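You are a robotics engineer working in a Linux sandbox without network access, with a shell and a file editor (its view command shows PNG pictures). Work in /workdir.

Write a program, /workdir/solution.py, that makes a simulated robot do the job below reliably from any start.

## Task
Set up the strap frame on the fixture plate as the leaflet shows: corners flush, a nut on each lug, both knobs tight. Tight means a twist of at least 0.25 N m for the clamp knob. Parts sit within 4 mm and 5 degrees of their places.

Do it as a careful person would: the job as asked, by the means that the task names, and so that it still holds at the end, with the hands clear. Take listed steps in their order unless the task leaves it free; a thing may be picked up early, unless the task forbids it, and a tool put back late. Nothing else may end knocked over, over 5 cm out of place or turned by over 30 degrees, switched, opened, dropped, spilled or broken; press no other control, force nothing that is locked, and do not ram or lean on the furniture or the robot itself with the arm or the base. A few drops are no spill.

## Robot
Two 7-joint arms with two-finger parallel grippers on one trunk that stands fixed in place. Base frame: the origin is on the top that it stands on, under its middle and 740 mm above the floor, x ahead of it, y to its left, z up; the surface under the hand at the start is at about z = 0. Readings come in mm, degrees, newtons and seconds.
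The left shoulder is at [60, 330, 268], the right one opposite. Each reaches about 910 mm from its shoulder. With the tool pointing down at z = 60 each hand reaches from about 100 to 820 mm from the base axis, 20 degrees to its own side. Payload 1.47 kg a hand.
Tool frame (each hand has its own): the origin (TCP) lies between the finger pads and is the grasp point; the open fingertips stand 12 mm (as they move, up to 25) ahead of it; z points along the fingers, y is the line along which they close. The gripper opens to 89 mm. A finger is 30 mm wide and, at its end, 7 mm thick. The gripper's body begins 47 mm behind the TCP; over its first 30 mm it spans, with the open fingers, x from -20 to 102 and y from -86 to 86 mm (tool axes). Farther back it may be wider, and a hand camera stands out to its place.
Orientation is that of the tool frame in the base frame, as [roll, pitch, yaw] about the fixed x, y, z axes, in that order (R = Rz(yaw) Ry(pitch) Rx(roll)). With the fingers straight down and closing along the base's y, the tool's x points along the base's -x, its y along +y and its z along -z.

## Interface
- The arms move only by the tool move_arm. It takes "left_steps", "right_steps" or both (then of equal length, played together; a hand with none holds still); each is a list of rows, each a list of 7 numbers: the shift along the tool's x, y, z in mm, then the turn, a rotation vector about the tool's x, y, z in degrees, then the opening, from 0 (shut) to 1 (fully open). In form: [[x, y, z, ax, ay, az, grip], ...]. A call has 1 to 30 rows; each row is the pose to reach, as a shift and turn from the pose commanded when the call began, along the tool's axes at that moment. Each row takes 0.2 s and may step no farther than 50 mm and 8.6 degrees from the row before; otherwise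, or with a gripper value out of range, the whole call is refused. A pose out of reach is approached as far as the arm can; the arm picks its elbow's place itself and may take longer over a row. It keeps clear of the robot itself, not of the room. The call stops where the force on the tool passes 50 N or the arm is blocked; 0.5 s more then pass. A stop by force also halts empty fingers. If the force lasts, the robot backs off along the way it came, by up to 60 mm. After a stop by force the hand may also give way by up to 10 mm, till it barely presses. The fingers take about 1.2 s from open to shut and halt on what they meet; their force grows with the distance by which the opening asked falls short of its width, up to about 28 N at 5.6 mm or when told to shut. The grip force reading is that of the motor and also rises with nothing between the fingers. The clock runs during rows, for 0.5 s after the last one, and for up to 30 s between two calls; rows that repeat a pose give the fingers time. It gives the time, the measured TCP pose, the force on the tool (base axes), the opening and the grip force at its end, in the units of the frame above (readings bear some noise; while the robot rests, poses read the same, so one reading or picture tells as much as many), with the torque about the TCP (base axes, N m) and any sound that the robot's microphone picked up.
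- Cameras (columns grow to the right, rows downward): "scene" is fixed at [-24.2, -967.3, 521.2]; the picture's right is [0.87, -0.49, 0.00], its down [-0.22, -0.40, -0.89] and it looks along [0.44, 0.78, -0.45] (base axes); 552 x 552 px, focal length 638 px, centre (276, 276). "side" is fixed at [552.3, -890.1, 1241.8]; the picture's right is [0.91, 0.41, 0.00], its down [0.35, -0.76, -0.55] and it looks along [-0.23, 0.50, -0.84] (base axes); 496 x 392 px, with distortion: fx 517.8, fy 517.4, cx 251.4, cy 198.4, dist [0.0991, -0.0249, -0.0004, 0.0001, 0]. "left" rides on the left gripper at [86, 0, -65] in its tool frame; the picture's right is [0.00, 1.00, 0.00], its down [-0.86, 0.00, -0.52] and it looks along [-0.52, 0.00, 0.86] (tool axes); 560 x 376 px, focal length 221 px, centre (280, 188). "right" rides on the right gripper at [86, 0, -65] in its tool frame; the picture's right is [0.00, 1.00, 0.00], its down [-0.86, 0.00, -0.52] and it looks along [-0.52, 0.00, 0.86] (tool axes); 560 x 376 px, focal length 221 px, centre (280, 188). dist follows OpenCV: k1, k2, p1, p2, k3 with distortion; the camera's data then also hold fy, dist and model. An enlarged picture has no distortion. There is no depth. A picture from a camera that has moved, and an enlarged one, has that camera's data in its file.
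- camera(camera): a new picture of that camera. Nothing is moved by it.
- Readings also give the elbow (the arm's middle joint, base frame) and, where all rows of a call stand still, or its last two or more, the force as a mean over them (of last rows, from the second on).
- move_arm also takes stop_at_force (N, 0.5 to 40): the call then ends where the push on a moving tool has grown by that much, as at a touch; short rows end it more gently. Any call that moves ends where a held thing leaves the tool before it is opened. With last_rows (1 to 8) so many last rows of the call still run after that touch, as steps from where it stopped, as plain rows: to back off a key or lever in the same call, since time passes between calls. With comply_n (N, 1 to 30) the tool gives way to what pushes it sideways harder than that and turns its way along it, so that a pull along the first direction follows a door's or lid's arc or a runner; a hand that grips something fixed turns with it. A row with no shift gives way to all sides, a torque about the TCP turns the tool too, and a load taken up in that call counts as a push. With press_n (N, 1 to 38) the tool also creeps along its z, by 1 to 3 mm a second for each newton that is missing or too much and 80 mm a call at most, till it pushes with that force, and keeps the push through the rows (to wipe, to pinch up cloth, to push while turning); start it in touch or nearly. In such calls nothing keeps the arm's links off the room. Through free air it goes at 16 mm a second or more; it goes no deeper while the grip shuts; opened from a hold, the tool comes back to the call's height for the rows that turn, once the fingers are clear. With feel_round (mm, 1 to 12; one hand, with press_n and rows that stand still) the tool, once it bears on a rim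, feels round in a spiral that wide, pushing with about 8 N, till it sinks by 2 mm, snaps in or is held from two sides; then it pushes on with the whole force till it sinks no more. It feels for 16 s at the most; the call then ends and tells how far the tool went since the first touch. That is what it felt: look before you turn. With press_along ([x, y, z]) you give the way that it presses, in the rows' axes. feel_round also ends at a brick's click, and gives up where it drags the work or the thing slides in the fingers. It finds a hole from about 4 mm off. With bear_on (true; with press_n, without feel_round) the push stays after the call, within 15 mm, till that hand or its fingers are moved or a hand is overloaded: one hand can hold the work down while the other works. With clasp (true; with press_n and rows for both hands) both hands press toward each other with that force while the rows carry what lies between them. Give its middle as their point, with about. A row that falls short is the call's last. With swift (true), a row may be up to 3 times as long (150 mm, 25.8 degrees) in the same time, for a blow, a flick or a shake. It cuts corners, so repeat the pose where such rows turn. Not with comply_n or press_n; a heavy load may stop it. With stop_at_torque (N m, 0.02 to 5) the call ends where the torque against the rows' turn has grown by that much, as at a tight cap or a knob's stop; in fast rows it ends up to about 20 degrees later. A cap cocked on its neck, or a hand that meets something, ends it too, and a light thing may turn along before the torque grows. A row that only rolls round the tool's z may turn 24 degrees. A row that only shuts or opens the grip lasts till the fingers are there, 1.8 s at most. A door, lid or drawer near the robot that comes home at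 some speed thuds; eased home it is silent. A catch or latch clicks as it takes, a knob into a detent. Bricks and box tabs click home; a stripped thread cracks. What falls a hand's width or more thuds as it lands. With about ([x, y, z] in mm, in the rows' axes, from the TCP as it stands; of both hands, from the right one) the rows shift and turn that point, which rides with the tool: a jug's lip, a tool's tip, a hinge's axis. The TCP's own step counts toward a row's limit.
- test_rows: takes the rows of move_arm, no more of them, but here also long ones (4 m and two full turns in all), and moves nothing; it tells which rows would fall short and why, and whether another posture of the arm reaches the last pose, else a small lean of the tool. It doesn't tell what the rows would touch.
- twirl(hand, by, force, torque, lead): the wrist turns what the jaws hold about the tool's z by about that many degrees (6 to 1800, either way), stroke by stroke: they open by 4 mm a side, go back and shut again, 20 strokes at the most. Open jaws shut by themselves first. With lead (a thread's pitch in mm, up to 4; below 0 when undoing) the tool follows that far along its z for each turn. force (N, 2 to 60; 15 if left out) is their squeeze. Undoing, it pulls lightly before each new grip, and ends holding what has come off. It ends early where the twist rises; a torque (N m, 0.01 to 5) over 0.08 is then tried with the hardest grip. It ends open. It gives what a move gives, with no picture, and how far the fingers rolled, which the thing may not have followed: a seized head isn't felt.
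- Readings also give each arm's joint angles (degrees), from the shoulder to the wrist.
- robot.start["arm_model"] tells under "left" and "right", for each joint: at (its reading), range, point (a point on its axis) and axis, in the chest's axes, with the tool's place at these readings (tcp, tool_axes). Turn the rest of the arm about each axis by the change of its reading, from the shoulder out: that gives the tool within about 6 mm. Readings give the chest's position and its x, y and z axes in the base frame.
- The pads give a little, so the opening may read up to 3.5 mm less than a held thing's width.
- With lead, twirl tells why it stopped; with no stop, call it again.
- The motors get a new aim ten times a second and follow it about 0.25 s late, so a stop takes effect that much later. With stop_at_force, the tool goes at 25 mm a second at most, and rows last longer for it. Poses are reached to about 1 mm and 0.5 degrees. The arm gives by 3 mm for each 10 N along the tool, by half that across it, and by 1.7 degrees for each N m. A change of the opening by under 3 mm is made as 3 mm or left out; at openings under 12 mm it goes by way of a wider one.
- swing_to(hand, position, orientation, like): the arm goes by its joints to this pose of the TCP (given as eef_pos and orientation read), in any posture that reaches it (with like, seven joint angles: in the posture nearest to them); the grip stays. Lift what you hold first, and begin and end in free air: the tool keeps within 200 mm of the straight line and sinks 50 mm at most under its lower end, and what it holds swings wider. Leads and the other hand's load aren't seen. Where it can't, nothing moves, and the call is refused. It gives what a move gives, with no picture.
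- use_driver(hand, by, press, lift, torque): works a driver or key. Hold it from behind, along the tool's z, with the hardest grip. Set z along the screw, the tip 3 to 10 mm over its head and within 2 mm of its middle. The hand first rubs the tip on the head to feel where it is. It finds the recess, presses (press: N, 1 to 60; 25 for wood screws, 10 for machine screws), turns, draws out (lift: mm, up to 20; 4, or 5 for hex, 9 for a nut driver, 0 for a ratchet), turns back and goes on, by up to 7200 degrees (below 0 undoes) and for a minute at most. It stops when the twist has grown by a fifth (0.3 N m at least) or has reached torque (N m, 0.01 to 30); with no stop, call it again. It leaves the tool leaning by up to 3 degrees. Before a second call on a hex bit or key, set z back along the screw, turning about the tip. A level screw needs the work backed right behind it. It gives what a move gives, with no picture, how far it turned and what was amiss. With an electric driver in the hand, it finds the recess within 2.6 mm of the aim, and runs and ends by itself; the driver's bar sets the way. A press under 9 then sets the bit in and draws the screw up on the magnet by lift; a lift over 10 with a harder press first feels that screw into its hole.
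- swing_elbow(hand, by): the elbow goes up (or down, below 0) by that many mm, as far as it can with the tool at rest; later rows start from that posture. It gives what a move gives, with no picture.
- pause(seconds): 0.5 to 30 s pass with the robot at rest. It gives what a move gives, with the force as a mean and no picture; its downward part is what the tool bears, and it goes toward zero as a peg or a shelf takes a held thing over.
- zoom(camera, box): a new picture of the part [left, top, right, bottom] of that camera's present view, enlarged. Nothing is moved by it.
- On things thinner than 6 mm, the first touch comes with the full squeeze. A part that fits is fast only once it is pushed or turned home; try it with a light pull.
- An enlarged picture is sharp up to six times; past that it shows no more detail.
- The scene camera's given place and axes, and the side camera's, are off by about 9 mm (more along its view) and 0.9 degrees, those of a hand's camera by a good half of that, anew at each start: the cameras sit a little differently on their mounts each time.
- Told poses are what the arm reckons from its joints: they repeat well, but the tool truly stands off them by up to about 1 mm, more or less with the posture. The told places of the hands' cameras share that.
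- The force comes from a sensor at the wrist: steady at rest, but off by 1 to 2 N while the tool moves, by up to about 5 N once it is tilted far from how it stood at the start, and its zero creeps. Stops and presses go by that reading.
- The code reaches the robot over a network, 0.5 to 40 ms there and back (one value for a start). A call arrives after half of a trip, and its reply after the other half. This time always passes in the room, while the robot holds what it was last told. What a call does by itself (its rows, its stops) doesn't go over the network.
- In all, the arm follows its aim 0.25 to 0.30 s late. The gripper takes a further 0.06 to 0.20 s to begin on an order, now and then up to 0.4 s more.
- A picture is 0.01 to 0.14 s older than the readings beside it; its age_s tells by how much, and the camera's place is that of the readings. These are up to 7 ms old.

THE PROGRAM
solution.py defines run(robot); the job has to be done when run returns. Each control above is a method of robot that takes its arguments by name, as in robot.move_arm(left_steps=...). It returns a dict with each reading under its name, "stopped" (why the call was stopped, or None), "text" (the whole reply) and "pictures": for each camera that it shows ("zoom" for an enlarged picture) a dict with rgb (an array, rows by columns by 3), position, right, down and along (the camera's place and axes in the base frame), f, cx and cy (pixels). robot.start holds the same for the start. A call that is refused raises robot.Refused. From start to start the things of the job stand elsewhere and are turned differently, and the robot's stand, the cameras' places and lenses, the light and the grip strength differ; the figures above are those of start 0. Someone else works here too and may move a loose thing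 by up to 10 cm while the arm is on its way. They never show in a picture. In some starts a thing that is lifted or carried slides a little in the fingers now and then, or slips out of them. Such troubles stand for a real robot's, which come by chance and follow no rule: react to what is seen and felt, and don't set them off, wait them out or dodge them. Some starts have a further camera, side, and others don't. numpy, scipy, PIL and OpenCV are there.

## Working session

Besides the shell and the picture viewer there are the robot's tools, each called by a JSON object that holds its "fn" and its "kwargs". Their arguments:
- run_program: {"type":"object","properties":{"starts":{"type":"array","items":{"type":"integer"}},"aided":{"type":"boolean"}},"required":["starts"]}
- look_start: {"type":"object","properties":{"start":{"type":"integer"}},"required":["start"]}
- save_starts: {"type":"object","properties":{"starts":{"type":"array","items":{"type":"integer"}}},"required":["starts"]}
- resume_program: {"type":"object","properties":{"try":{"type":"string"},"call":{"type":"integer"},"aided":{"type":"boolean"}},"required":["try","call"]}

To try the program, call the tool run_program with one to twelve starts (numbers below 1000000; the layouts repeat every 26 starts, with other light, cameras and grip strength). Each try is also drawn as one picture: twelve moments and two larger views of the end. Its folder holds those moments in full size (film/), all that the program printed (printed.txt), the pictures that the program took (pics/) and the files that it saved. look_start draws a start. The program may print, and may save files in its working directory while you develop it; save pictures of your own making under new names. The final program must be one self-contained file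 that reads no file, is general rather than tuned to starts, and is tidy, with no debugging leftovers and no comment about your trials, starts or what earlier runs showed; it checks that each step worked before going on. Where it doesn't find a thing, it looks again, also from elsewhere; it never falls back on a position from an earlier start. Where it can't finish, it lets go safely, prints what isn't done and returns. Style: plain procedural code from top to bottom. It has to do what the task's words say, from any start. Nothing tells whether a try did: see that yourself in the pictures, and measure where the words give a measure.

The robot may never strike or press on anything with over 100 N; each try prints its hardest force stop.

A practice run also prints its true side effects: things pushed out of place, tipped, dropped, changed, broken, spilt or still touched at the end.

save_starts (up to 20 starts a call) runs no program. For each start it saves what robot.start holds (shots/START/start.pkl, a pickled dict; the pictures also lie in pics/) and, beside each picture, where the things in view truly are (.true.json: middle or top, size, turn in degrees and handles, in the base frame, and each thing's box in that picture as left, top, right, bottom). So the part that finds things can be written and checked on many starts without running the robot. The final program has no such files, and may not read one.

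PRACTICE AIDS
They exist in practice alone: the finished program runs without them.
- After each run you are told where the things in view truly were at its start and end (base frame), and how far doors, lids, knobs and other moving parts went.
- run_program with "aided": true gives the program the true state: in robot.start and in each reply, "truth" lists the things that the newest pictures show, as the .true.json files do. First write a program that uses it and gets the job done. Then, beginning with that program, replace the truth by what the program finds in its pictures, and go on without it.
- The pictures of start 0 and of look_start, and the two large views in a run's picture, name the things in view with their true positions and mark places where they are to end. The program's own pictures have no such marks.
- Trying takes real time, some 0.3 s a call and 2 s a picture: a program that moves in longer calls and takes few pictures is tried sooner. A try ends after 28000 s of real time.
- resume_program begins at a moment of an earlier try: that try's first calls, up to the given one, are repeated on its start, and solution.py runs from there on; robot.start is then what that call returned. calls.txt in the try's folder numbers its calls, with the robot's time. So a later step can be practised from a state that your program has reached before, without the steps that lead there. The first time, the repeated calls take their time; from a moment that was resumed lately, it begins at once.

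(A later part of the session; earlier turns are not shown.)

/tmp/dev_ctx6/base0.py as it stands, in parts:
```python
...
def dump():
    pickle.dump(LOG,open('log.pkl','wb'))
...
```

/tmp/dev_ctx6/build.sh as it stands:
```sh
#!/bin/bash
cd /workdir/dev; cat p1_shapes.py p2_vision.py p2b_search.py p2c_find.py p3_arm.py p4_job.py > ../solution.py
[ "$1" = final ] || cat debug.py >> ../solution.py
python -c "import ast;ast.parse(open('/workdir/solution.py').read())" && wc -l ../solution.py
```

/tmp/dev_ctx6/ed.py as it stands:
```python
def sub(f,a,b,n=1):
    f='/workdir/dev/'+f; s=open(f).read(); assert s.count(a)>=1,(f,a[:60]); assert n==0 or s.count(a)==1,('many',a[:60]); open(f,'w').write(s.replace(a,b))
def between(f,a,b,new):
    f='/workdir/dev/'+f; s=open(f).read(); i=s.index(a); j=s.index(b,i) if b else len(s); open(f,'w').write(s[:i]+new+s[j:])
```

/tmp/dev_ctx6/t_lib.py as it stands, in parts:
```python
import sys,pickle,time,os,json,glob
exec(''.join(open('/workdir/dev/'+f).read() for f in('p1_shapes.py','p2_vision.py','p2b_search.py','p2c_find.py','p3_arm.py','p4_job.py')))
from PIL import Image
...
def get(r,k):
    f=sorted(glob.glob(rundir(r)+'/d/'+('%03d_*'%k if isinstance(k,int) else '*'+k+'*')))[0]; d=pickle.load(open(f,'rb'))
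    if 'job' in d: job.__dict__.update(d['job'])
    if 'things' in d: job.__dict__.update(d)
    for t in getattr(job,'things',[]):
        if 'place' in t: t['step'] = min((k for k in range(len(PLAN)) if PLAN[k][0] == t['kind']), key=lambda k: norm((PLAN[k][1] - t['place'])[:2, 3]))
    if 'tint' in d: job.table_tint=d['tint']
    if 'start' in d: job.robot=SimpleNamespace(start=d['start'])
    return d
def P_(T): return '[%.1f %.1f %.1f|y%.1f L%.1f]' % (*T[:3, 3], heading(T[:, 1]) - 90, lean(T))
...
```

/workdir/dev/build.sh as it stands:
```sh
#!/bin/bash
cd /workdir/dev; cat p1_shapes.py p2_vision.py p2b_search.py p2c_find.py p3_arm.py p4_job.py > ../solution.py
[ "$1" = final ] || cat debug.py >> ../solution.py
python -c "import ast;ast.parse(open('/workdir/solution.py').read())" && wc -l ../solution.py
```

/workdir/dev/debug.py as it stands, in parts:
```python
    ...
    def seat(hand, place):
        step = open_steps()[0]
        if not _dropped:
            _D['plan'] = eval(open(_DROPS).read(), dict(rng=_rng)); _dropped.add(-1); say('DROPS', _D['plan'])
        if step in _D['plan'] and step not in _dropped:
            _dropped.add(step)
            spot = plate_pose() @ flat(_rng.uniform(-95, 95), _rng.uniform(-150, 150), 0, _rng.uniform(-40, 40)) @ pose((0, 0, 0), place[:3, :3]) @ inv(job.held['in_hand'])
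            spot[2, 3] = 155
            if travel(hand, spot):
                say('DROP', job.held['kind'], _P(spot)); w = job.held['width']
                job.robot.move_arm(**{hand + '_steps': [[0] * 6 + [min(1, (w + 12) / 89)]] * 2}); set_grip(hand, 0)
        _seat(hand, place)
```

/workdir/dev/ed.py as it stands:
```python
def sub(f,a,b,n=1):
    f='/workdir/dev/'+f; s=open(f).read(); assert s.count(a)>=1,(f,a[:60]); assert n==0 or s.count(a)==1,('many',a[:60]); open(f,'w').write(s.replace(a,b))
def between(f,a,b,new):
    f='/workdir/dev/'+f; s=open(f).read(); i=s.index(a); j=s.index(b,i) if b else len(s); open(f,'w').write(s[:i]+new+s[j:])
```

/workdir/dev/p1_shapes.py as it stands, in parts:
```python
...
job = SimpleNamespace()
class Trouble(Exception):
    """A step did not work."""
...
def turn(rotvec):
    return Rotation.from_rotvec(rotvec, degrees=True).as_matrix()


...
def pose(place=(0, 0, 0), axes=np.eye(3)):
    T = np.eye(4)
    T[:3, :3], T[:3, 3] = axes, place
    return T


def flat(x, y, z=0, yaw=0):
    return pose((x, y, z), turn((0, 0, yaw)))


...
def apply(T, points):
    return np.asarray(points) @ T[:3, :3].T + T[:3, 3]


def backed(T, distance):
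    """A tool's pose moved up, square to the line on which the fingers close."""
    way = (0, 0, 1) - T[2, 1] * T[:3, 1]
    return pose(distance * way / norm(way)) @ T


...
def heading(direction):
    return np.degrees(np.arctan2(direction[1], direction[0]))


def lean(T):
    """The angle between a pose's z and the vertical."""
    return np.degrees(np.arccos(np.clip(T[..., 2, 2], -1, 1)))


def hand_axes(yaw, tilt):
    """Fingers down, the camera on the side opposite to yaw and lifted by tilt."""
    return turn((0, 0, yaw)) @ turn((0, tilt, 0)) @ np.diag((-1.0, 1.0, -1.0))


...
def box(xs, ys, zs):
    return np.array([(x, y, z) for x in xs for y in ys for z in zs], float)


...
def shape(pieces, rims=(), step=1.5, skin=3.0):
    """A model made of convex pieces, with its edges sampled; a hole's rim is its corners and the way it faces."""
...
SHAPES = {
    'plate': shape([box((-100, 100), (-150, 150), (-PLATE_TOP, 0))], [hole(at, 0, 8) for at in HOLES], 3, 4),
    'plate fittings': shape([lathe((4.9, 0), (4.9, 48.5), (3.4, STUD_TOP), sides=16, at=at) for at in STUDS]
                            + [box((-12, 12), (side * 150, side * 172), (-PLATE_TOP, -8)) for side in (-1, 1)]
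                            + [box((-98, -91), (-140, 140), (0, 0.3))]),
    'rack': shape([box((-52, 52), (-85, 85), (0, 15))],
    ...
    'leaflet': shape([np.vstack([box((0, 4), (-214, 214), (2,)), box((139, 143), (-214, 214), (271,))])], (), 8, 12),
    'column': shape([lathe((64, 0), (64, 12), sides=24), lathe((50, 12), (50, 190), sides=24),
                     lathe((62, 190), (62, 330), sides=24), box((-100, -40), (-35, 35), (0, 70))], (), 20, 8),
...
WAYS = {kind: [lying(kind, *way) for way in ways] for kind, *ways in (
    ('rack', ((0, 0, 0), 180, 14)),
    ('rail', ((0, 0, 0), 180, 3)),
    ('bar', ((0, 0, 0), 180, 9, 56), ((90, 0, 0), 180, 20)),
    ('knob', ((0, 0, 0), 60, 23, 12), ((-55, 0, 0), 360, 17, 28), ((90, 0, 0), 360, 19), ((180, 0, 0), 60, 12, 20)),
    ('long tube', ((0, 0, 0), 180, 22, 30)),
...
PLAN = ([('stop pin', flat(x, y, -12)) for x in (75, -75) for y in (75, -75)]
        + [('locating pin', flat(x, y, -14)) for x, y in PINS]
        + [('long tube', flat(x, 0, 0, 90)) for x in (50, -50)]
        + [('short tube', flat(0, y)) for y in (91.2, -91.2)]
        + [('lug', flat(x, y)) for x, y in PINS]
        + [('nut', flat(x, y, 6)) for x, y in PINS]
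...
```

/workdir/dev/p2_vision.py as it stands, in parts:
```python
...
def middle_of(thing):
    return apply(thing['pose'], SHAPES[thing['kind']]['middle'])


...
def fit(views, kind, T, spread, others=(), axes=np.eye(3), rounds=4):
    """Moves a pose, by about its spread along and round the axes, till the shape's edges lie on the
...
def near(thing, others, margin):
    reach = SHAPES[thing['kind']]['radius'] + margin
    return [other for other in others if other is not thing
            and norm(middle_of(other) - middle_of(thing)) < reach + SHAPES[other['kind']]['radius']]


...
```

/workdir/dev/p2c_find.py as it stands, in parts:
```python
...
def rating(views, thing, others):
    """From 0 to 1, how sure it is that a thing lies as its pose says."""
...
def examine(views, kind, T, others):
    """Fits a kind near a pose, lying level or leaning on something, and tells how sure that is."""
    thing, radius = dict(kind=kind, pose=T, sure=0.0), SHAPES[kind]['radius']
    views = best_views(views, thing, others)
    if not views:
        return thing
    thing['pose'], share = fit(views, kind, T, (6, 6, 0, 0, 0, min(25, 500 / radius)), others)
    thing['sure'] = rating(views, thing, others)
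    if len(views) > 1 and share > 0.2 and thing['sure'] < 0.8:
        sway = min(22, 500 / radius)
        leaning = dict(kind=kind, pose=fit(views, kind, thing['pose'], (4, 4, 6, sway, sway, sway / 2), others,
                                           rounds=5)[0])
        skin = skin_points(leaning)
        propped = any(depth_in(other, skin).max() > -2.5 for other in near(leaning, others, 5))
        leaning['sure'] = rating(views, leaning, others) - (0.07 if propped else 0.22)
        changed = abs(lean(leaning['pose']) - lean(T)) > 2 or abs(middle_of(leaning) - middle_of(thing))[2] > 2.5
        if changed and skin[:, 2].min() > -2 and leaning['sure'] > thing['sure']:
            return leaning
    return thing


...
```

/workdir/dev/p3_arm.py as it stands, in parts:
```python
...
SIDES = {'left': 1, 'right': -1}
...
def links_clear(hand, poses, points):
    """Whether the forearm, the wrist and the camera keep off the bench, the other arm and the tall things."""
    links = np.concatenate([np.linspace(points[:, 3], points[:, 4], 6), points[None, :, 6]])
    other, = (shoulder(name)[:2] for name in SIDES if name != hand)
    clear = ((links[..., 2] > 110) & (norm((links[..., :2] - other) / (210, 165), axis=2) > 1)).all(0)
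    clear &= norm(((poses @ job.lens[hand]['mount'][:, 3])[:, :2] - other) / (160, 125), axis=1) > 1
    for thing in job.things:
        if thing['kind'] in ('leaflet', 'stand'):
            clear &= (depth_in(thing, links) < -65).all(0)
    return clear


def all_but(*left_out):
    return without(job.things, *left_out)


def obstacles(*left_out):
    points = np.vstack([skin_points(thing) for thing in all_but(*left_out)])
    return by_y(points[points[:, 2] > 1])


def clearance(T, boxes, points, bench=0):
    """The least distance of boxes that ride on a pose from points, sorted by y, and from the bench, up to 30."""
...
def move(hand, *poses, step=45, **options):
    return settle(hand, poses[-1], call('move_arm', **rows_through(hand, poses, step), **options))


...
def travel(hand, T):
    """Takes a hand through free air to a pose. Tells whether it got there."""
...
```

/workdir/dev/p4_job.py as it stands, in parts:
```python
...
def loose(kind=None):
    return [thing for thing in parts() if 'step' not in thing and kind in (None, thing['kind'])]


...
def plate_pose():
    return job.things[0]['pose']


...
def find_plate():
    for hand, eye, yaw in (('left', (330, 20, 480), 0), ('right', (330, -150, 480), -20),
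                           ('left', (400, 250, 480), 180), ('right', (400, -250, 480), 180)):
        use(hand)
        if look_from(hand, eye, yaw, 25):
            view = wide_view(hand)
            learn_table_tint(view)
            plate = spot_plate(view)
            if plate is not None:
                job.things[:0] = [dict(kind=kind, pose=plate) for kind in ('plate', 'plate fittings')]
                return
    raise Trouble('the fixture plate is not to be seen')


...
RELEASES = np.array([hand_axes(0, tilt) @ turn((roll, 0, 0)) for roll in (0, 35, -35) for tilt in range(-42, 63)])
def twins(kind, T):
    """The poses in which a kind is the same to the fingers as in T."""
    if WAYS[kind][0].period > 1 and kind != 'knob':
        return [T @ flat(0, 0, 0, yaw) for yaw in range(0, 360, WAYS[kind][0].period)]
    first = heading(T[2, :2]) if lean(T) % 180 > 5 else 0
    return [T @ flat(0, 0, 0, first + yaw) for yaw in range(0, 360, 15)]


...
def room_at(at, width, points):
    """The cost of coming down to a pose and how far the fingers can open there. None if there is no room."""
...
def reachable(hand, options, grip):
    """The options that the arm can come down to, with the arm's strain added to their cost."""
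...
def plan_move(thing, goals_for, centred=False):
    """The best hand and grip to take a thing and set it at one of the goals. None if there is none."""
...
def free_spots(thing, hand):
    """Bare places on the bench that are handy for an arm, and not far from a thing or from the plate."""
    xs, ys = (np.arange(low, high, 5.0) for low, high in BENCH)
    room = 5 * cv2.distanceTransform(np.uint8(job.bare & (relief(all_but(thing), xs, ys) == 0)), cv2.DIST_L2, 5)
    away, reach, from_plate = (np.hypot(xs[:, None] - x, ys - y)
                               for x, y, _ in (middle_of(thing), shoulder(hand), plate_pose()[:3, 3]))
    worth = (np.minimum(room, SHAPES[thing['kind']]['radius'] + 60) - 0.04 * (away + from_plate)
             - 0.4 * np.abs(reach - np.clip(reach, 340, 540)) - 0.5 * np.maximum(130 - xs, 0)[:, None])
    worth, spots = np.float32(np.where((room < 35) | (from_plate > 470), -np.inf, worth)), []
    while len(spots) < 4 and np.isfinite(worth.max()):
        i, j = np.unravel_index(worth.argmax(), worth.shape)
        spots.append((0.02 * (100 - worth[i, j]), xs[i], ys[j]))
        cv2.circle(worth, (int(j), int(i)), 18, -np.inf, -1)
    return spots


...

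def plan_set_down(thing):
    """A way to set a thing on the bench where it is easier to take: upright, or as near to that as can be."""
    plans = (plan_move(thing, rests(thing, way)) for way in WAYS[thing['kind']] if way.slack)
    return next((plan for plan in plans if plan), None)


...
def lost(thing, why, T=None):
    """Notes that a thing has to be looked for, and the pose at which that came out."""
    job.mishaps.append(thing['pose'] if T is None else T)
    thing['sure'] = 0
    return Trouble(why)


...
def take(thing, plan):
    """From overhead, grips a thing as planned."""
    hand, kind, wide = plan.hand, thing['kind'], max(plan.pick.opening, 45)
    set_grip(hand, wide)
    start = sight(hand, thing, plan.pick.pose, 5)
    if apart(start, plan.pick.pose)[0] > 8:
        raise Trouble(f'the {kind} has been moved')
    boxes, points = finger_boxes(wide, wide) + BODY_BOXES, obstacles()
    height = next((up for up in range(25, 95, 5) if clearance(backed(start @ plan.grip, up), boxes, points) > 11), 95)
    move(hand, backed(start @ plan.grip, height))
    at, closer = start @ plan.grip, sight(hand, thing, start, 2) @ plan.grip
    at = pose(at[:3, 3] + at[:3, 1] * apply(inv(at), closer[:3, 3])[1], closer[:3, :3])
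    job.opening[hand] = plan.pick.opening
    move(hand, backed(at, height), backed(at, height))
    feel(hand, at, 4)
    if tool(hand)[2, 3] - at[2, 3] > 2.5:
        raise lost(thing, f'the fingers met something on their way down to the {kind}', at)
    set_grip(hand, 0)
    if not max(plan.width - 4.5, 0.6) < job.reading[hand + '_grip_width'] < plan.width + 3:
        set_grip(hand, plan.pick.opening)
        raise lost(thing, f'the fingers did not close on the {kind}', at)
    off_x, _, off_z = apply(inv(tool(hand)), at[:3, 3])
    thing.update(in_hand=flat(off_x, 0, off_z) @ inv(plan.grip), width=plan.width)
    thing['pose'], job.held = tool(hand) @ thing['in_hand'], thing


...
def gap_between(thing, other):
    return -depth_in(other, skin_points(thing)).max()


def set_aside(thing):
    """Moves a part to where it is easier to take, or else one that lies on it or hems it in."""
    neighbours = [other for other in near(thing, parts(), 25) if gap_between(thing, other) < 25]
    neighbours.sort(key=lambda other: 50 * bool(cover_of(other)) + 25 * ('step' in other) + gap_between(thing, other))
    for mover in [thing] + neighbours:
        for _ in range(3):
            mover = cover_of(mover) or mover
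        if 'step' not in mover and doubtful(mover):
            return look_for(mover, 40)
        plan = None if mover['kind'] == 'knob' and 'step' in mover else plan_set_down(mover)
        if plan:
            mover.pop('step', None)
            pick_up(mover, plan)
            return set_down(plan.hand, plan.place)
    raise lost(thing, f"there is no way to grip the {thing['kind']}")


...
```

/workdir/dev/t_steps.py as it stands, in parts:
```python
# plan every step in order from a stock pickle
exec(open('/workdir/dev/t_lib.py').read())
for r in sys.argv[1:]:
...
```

View /workdir/m1.png

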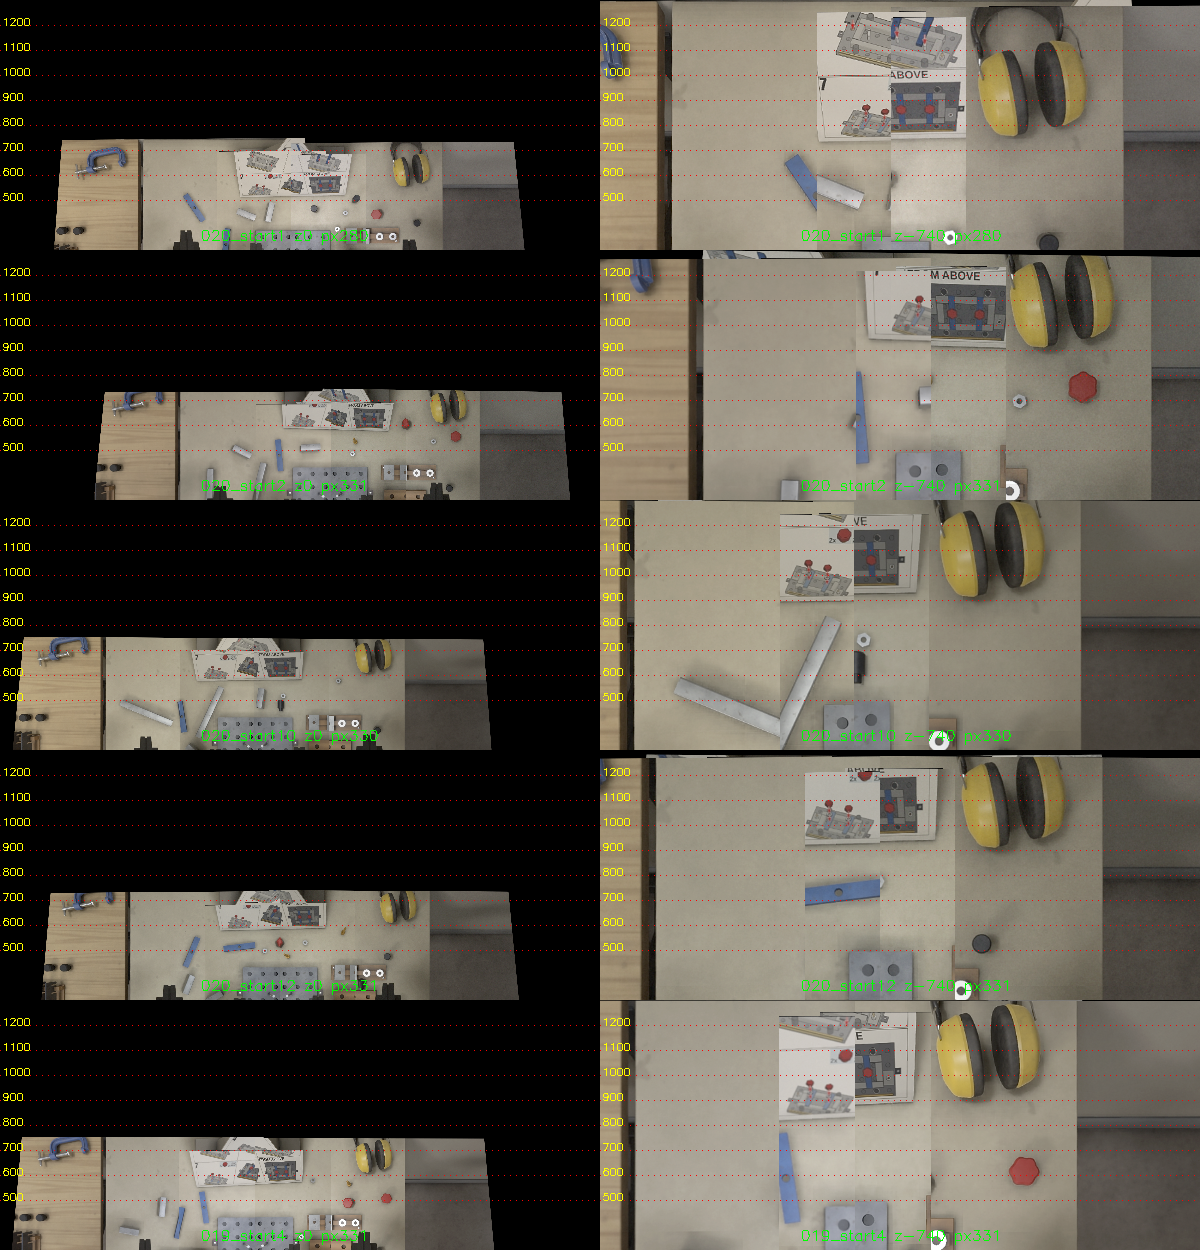

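```bash
cd /workdir; PYTHONPATH=$PYTHONPATH:/workdir/dev python - <<'E'
from ed import *
sub('p1_shapes.py',"""    'column': shape(""","""    'wall': shape([box((470, 500), (-900, 900), (0, 600))], (), 300, 30),
    'column': shape(""")
sub('p3_arm.py',"""    links = np.concatenate([np.linspace(points[:, 3], points[:, 4], 6), points[None, :, 6]])
""","""    links = np.concatenate([np.linspace(points[:, 3], points[:, 4], 6), [points[:, 6], poses[:, :3] @ (0, 0, -280, 1)]])
""")
sub('p3_arm.py',"in ('leaflet', 'stand'):","in ('leaflet', 'stand', 'wall'):")
sub('p4_job.py',"""                job.things[:0] = [dict(kind=kind, pose=plate) for kind in ('plate', 'plate fittings')]
""","""                job.things[:0] = [dict(kind=kind, pose=plate) for kind in ('plate', 'plate fittings', 'wall')]
""")
sub('p2c_find.py',"""    thing['sure'] = rating(views, thing, others)
    if len(views) > 1 and share""","""    if kind == 'knob' and 5 < lean(T) < 175:
        thing['pose'], share = fit(views, kind, thing['pose'], (2, 2, 2, 0, 0, 30), others, thing['pose'][:3, :3])
    thing['sure'] = rating(views, thing, others)
    if len(views) > 1 and share""")
sub('p4_job.py',"""        raise Trouble(f'the {kind} has been moved')""","""        raise lost(thing, f'the {kind} has been moved', plan.pick.pose @ plan.grip)""")
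between('p4_job.py',"    worth, spots = np.float32(np.where((room < 35)","def plan_set_down",'''    worth, spots = np.float32(np.where((room < 35) | (from_plate > 470) | (away < 50), -np.inf, worth)), []
    for T in job.mishaps:
        worth[np.hypot(xs[:, None] - T[0, 3], ys - T[1, 3]) < 50] -= 30
    while len(spots) < 4 and np.isfinite(worth.max()):
        i, j = np.unravel_index(worth.argmax(), worth.shape)
        spots.append((0.02 * (100 - worth[i, j]), xs[i], ys[j]))
        cv2.circle(worth, (int(j), int(i)), 18, -np.inf, -1)
    return spots


def handy_spots(spots, way, points):
    """Of the spots for a thing on its side, those at which a hand can come from its top to stand it up."""
    handy = []
    for tilt in (48, -42):
        grip = pose((0, 0, 14), hand_axes(heading(way.pose[:, 2]) + 180 * (tilt < 0), tilt)) @ flat(0, 0, -35)
        roomy = [(cost, spot) for cost, spot in spots if room_at(spot @ grip, 30, points)]
        handy += [option for hand in SIDES for option in reachable(hand, roomy, grip)]
    return list({id(spot): (cost, spot) for cost, spot in sorted(handy, key=lambda option: -option[0])}.values())


def rests(thing, way):
    """The goals, for a hand and a grip, of setting a thing on the bench so that it falls into a way."""
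    corners, middle, bounds = (SHAPES[thing['kind']][name] for name in ('corners', 'middle', 'bounds'))
    points, on_side, spots = obstacles(thing), 45 < lean(way.pose) < 135, {}
    for hand in SIDES:
        places = [(cost, flat(x, y, 0, yaw)) for cost, x, y in free_spots(thing, hand) for yaw in range(0, 360, 30)]
        places = [(cost, spot) for cost, spot in places if clearance(spot @ way.pose, [bounds], points, -np.inf) > 15]
        spots[hand] = handy_spots(places, way, points) if on_side else places

    def goals_for(hand, grip):
        leans, axis, goals = RELEASES @ grip[:3, :3].T, 2 * on_side, []
        off, strain = np.abs(lean(leans) - lean(way.pose)), lean(-RELEASES) + 60 * np.abs(RELEASES[:, 2, 1])
        for k in {np.where(off <= most, strain, 999).argmin() for most in (0.6, way.slack / 2, way.slack)
                  if off.min() <= most}:
            axes = turn((0, 0, heading(way.pose[:, axis]) - heading(leans[k][:, axis]))) @ leans[k]
            rest = pose((*-axes[:2] @ middle, -(corners @ axes[2]).min()), axes)
            goals += [(cost + 3 * off[k] / way.slack, spot @ rest) for cost, spot in spots[hand]]
        return goals

    return goals_for


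''')
sub('p4_job.py',"""            mover.pop('step', None)
""","""            mover.pop('step', None)
            job.mishaps.append(mover['pose'])
""")
sub('t_lib.py',"    if 'tint' in d:","""    if getattr(job,'things',None) and job.things[0]['kind']=='plate' and not any(t['kind']=='wall' for t in job.things): job.things.insert(2,dict(kind='wall',pose=job.things[0]['pose']))
    if 'tint' in d:""")
E
cat > /tmp/t.py <<'E'
exec(open('/workdir/dev/t_lib.py').read())
print(len(SHAPES['wall']['skin']))
get('020_start1','stock'); V=get('020_start1',314)['views']; get('020_start1',315); k=loose('knob')[0]
n=examine(V,'knob',k['pose'],all_but(k)); print(P_(n['pose']),n['sure'],middle_of(n),middle_of(k))
for j in (316,325):
    e=get('020_start1',j); v=e['views']
    for sp in ((5,5,0,0,0,15),(5,5,5,0,0,15)):
        T,s=fit(v,'knob',n['pose'],sp,()); print(j,sp,'%.2f'%s,apply(T,SHAPES['knob']['middle'])-middle_of(n), v[0]['eye'][:3,3]-middle_of(n))
m=job.robot.start['arm_model']['left']; print(np.array(m['point']),m['tcp'])
E
OMP_NUM_THREADS=1 python /tmp/t.py
```

```text
4122
[383.7 479.2 19.8|y29.9 L90.0] 0.7540414691416376 [371.79 472.3   19.85] [371.81 471.87  17.97]
316 (5, 5, 0, 0, 0, 15) 0.56 [2.47 6.37 0.  ] [ -97.08 -114.23  114.33]
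316 (5, 5, 5, 0, 0, 15) 0.78 [0.38 3.75 2.92] [ -97.08 -114.23  114.33]
325 (5, 5, 0, 0, 0, 15) 0.71 [-0.21 -0.17  0.  ] [ 65.91  53.24 200.88]
325 (5, 5, 5, 0, 0, 15) 0.71 [-0.47 -0.38 -0.77] [ 65.91  53.24 200.88]
[[ 60.  330.    0. ]
 [ 60.  330.    0. ]
 [ 44.6 338.4 292.5]
 [ 89.4 311.3 295.6]
 [388.4 130.5 260.1]
 [388.4 130.5 260.1]
 [453.5  91.3 163.1]] [453.4, 91.3, 13.3]
```

```bash
cd /workdir; PYTHONPATH=$PYTHONPATH:/workdir/dev python - <<'E'
from ed import *
sub('p3_arm.py',"""    links = np.concatenate([np.linspace(points[:, 3], points[:, 4], 6), [points[:, 6], poses[:, :3] @ (0, 0, -280, 1)]])
""","""    wrist = [points[:, 6], poses[:, :3] @ (0, 0, -260, 1)]
    links = np.concatenate([np.linspace(points[:, 3], points[:, 4], 6), wrist])
""")
E
cat > dev/t_chain.py <<'E'
# random fallen poses: chain of set-asides until a fit plan exists
exec(open('/workdir/dev/t_lib.py').read())
import copy
rng=np.random.default_rng(int(sys.argv[1])); N=int(sys.argv[2]); KINDS=sys.argv[3].replace('_',' ').split(','); RUNS=sys.argv[4:]
def land(th,T):
    way=min((w for w in WAYS[th['kind']] if w.slack),key=lambda w:abs(lean(w.pose)-lean(T))/w.slack); ax=2*(45<lean(way.pose)<135)
    m=apply(T,SHAPES[th['kind']]['middle']); return flat(m[0],m[1],0,heading(T[:,ax])-heading(way.pose[:,ax]))@way.pose
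for n in range(N):
    r=RUNS[n%len(RUNS)]; get(r,'stock'); job.mishaps=[]; job.refused=[]; kind=KINDS[n%len(KINDS)]
    step=rng.choice([s for s in range(20) if PLAN[s][0]==kind])
    for s in range(step): loose(PLAN[s][0])[rng.integers(len(loose(PLAN[s][0])))].update(step=s,pose=plate_pose()@PLAN[s][1])
    th=loose(kind)[0]; m=middle_of(th); way=WAYS[kind][rng.integers(1,len(WAYS[kind]))]
    for _ in range(200):
        th['pose']=flat(*(m[:2]+rng.normal(0,25,2)),0,rng.uniform(0,360))@way.pose
        if all(gap_between(th,o)>0 for o in near(th,all_but(th),5)): break
    out=[]; t=time.time(); T0=th['pose']
    for k in range(6):
        goals=[(0,T) for T in twins(kind,plate_pose()@PLAN[step][1])]
        p=plan_move(th,lambda h,g:goals,kind=='knob')
        if p: out.append('FIT %s c%.0f L%.0f/%.0f'%(p.hand[0],p.cost,lean(-p.pick.pose@p.grip),lean(-p.place.pose@p.grip))); break
        p=plan_set_down(th)
        if not p: out.append('STUCK '+str([(o['kind'],round(gap_between(th,o))) for o in near(th,all_but(th),25) if gap_between(th,o)<30])); pickle.dump(job.things,open('/tmp/stuck_%s_%d.pkl'%(sys.argv[1],n),'wb')); break
        job.mishaps.append(th['pose']); th['pose']=land(th,p.place.pose); out.append('%s c%.0f w%.0f>(%.0f,%.0f L%.0f)'%(p.hand[0],p.cost,p.width,*middle_of(th)[:2],lean(th['pose'])))
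    print(n,r[4:],kind,P_(T0),*out,'%.0fs'%(time.time()-t),flush=True)
E
OMP_NUM_THREADS=1 timeout 570 python dev/t_chain.py 0 30 locating_pin,knob,stop_pin 020_start1 020_start2 020_start10 020_start12 019_start4 019_start7 019_start8
```

```text
0 start1 locating pin [198.3 -436.7 11.1|y-31.4 L99.7] r c12 w8>(550,-295 L0) FIT r c1 L0/0 3s
1 start2 knob [491.6 -622.9 27.5|y82.7 L180.0] r c15 w19>(510,-375 L55) FIT r c5 L55/0 2s
2 start10 stop pin [149.4 -129.0 42.0|y-72.1 L180.0] r c9 w25>(525,-235 L90) FIT r c8 L30/60 22s
3 start12 locating pin [522.5 48.8 11.1|y-127.0 L99.7] r c3 w8>(145,65 L100) l c12 w8>(155,-135 L0) FIT l c1 L0/0 12s
4 start4 knob [462.5 -199.1 27.5|y-131.4 L180.0] r c14 w19>(525,-105 L55) FIT r c6 L55/0 2s
5 start7 stop pin [360.0 -511.4 42.0|y-219.8 L180.0] r c9 w25>(580,-305 L90) FIT r c8 L30/60 19s
6 start8 locating pin [319.4 -277.4 11.1|y-146.1 L99.7] l c5 w8>(155,-15 L100) r c4 w8>(145,35 L100) r c3 w8>(115,75 L100) l c12 w8>(155,-185 L0) FIT l c1 L6/6 33s
7 start1 knob [112.3 -240.5 18.0|y-44.5 L90.0] r c13 w19>(450,-135 L55) FIT r c5 L55/0 13s
8 start2 stop pin [187.8 -137.2 12.5|y-73.3 L90.0] l c3 w25>(395,260 L90) FIT l c7 L36/54 13s
9 start10 locating pin [170.7 134.5 11.1|y-151.1 L99.7] r c3 w8>(525,-235 L100) r c12 w8>(525,-70 L0) FIT l c1 L0/0 12s
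10 start12 knob [275.7 -377.5 18.0|y-201.5 L90.0] r c8 w39>(525,-250 L0) FIT r c1 L0/0 4s
11 start4 stop pin [329.6 -340.7 12.5|y-18.4 L90.0] FIT r c7 L30/60 3s
12 start7 locating pin [190.7 -289.3 11.1|y-104.0 L99.7] r c10 w16>(170,90 L100) l c12 w8>(140,-150 L0) FIT l c1 L0/0 25s
13 start8 knob [504.1 -363.9 7.7|y53.6 L55.0] FIT l c6 L55/0 0s
14 start1 stop pin [445.8 -96.5 42.0|y-96.3 L180.0] r c9 w25>(450,10 L90) FIT l c8 L30/60 25s
15 start2 locating pin [93.0 -184.1 11.1|y-24.8 L99.7] l c7 w16>(120,-105 L100) l c3 w8>(395,260 L100) l c12 w8>(575,180 L0) FIT l c1 L0/0 33s
16 start10 knob [185.2 -45.0 7.7|y-25.5 L55.0] r c4 w39>(525,-65 L0) FIT r c1 L0/0 5s
17 start12 stop pin [177.0 -307.7 12.5|y-40.3 L90.0] r c14 w25>(525,-255 L0) FIT r c1 L0/0 4s
18 start4 locating pin [217.2 -197.8 11.1|y-160.5 L99.7] l c4 w16>(155,-70 L100) r c12 w8>(150,0 L0) FIT l c1 L0/0 11s
19 start7 knob [554.4 -113.7 27.5|y18.9 L180.0] r c15 w19>(525,-275 L55) FIT r c5 L55/0 3s
20 start8 stop pin [141.6 -251.2 12.5|y-32.4 L90.0] FIT r c8 L36/54 3s
21 start1 locating pin [64.6 -199.3 11.1|y3.6 L99.7] r c11 w48>(550,-295 L100) r c12 w8>(590,-265 L0) FIT r c1 L0/0 12s
22 start2 knob [549.4 -654.6 27.5|y-158.6 L180.0] r c15 w19>(510,-375 L55) FIT r c5 L55/0 2s
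23 start10 stop pin [99.7 -87.6 12.5|y-80.8 L90.0] l c4 w42>(320,550 L90) FIT l c7 L30/60 37s
24 start12 locating pin [543.1 46.9 11.1|y-176.1 L99.7] r c4 w8>(145,70 L100) l c12 w8>(155,-135 L0) FIT l c1 L0/0 11s
25 start4 knob [492.0 -188.6 7.7|y-26.7 L55.0] r c4 w39>(525,-105 L0) FIT r c1 L0/0 6s
26 start7 stop pin [302.7 -501.0 42.0|y61.2 L180.0] r c9 w25>(580,-305 L90) FIT r c8 L48/42 19s
27 start8 locating pin [173.0 153.4 11.1|y-157.9 L99.7] r c2 w8>(145,65 L100) l c12 w8>(155,-185 L0) FIT l c2 L6/6 10s
28 start1 knob [441.7 -327.9 7.7|y-7.8 L55.0] FIT r c5 L55/0 0s
29 start2 stop pin [92.6 -501.1 42.0|y-109.8 L180.0] r c9 w25>(505,-300 L90) FIT r c7 L42/48 15s
```

```bash
cd /workdir; PYTHONPATH=$PYTHONPATH:/workdir/dev python - <<'E'
from ed import *
between('p4_job.py',"    for tilt in (48, -42):","        roomy =","""    for tilt in (62, -36):
        axes = hand_axes(heading(way.pose[:, 2]) + 180 * (tilt < 0), tilt)
        grip = pose((*10 * way.pose[:2, 2], 14), axes) @ flat(0, 0, -25)
""")
E
OMP_NUM_THREADS=1 timeout 570 python dev/t_chain.py 1 28 locating_pin,locating_pin,stop_pin,locating_pin 020_start1 020_start2 020_start10 020_start12 019_start4 019_start7 019_start8
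```

```text
0 start1 locating pin [114.4 -204.8 11.1|y-247.7 L99.7] STUCK [('knob', 1)] 14s
1 start2 locating pin [539.6 -190.6 11.1|y-88.7 L99.7] r c12 w8>(505,-290 L0) FIT r c1 L0/0 3s
2 start10 stop pin [144.6 -125.2 42.0|y-70.8 L180.0] r c9 w25>(525,-235 L90) FIT r c7 L36/54 17s
3 start12 locating pin [468.6 3.4 11.1|y-265.6 L99.7] r c3 w8>(145,60 L100) l c12 w8>(155,-135 L0) FIT l c1 L0/0 8s
4 start4 locating pin [148.7 -239.8 11.1|y-260.3 L99.7] r c13 w8>(515,-105 L0) FIT r c1 L0/0 3s
5 start7 locating pin [298.5 -442.2 11.1|y-80.4 L99.7] r c12 w8>(580,-305 L0) FIT r c1 L0/0 3s
6 start8 stop pin [130.4 -110.4 42.0|y-14.6 L180.0] l c9 w25>(500,355 L90) FIT l c8 L30/60 14s
7 start1 locating pin [68.0 -191.0 11.1|y-266.4 L99.7] l c8 w48>(380,485 L100) l c12 w8>(515,335 L0) FIT l c0 L0/0 14s
8 start2 locating pin [129.6 -233.9 11.1|y53.3 L99.7] l c5 w8>(395,260 L100) r c4 w8>(265,100 L100) r c3 w8>(155,185 L100) l c12 w8>(575,180 L0) FIT l c1 L0/0 21s
9 start10 locating pin [150.3 75.8 11.1|y68.9 L99.7] r c3 w8>(525,-235 L100) r c12 w8>(525,-70 L0) FIT l c1 L0/0 8s
10 start12 stop pin [358.6 -246.9 42.0|y52.5 L180.0] r c9 w25>(525,-255 L90) FIT r c7 L30/60 24s
11 start4 locating pin [212.1 -205.7 11.1|y-129.8 L99.7] l c4 w16>(155,-70 L100) r c12 w8>(150,0 L0) FIT l c1 L0/0 7s
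12 start7 locating pin [224.1 -257.7 11.1|y-117.6 L99.7] l c8 w8>(145,-110 L100) r c12 w8>(580,-305 L0) FIT r c1 L0/0 14s
13 start8 locating pin [152.7 120.6 11.1|y88.4 L99.7] r c3 w16>(145,65 L100) r c4 w8>(95,90 L100) l c12 w8>(155,-185 L0) FIT l c2 L6/6 15s
14 start1 stop pin [178.0 -125.6 12.5|y-62.8 L90.0] FIT r c10 L48/42 3s
15 start2 locating pin [142.2 -225.4 11.1|y64.3 L99.7] l c4 w8>(395,260 L100) r c4 w8>(265,100 L100) r c3 w8>(155,185 L100) l c12 w8>(575,180 L0) FIT l c1 L0/0 21s
16 start10 locating pin [221.5 40.9 11.1|y-132.1 L99.7] r c3 w8>(525,-235 L100) r c12 w8>(525,-70 L0) FIT l c1 L0/0 9s
17 start12 locating pin [466.5 47.8 11.1|y-47.8 L99.7] r c12 w8>(510,-105 L0) FIT r c1 L0/0 2s
18 start4 stop pin [327.5 -324.5 12.5|y70.7 L90.0] FIT l c9 L30/60 4s
19 start7 locating pin [247.9 -478.6 11.1|y-267.2 L99.7] r c5 w16>(170,90 L100) l c12 w8>(140,-150 L0) FIT l c1 L0/0 18s
20 start8 locating pin [168.5 157.9 11.1|y-120.6 L99.7] r c2 w8>(145,65 L100) l c12 w8>(155,-185 L0) FIT l c1 L6/6 8s
21 start1 locating pin [150.9 -206.2 11.1|y-228.6 L99.7] l c4 w8>(380,485 L100) l c12 w8>(515,335 L0) FIT l c1 L0/0 11s
22 start2 stop pin [79.3 -547.0 42.0|y-77.8 L180.0] r c9 w25>(505,-300 L90) FIT r c7 L42/48 11s
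23 start10 locating pin [166.9 116.3 11.1|y-81.1 L99.7] r c3 w8>(525,-235 L100) r c12 w8>(525,-70 L0) FIT r c1 L0/0 8s
24 start12 locating pin [461.8 60.6 11.1|y-111.7 L99.7] r c4 w16>(145,65 L100) l c12 w8>(155,-135 L0) FIT l c1 L0/0 6s
25 start4 locating pin [518.5 -177.1 11.1|y47.8 L99.7] r c3 w8>(515,-105 L100) r c12 w8>(505,-20 L0) FIT l c1 L0/0 8s
26 start7 stop pin [159.3 -431.2 42.0|y-126.3 L180.0] r c10 w25>(570,-395 L90) FIT r c8 L30/60 9s
27 start8 locating pin [124.6 112.3 11.1|y44.8 L99.7] r c3 w8>(145,65 L100) l c12 w8>(155,-185 L0) FIT l c2 L6/6 7s
```

```bash
cd /workdir; PYTHONPATH=$PYTHONPATH:/workdir/dev python - <<'E'
from ed import *
sub('debug.py',"""            if travel(hand, spot):
""","""            here = _rng.uniform() < 0.67
            if here: spot = backed(job.aim[hand], -_rng.uniform(0, 60))
            if move(hand, spot) if here else travel(hand, spot):
""")
E
echo "[int(rng.choice([4,5])), int(rng.choice([18,19])), int(rng.choice([0,1,2,3,6,7,8,9,10,11,12,13,14,15,16,17]))]" > dev/drops.txt; dev/build.sh; python dev/lint.py | grep -E "^(undefined|long|unused \{)"
```

```text
2040 ../solution.py
unused {'lying', 'run'}
```

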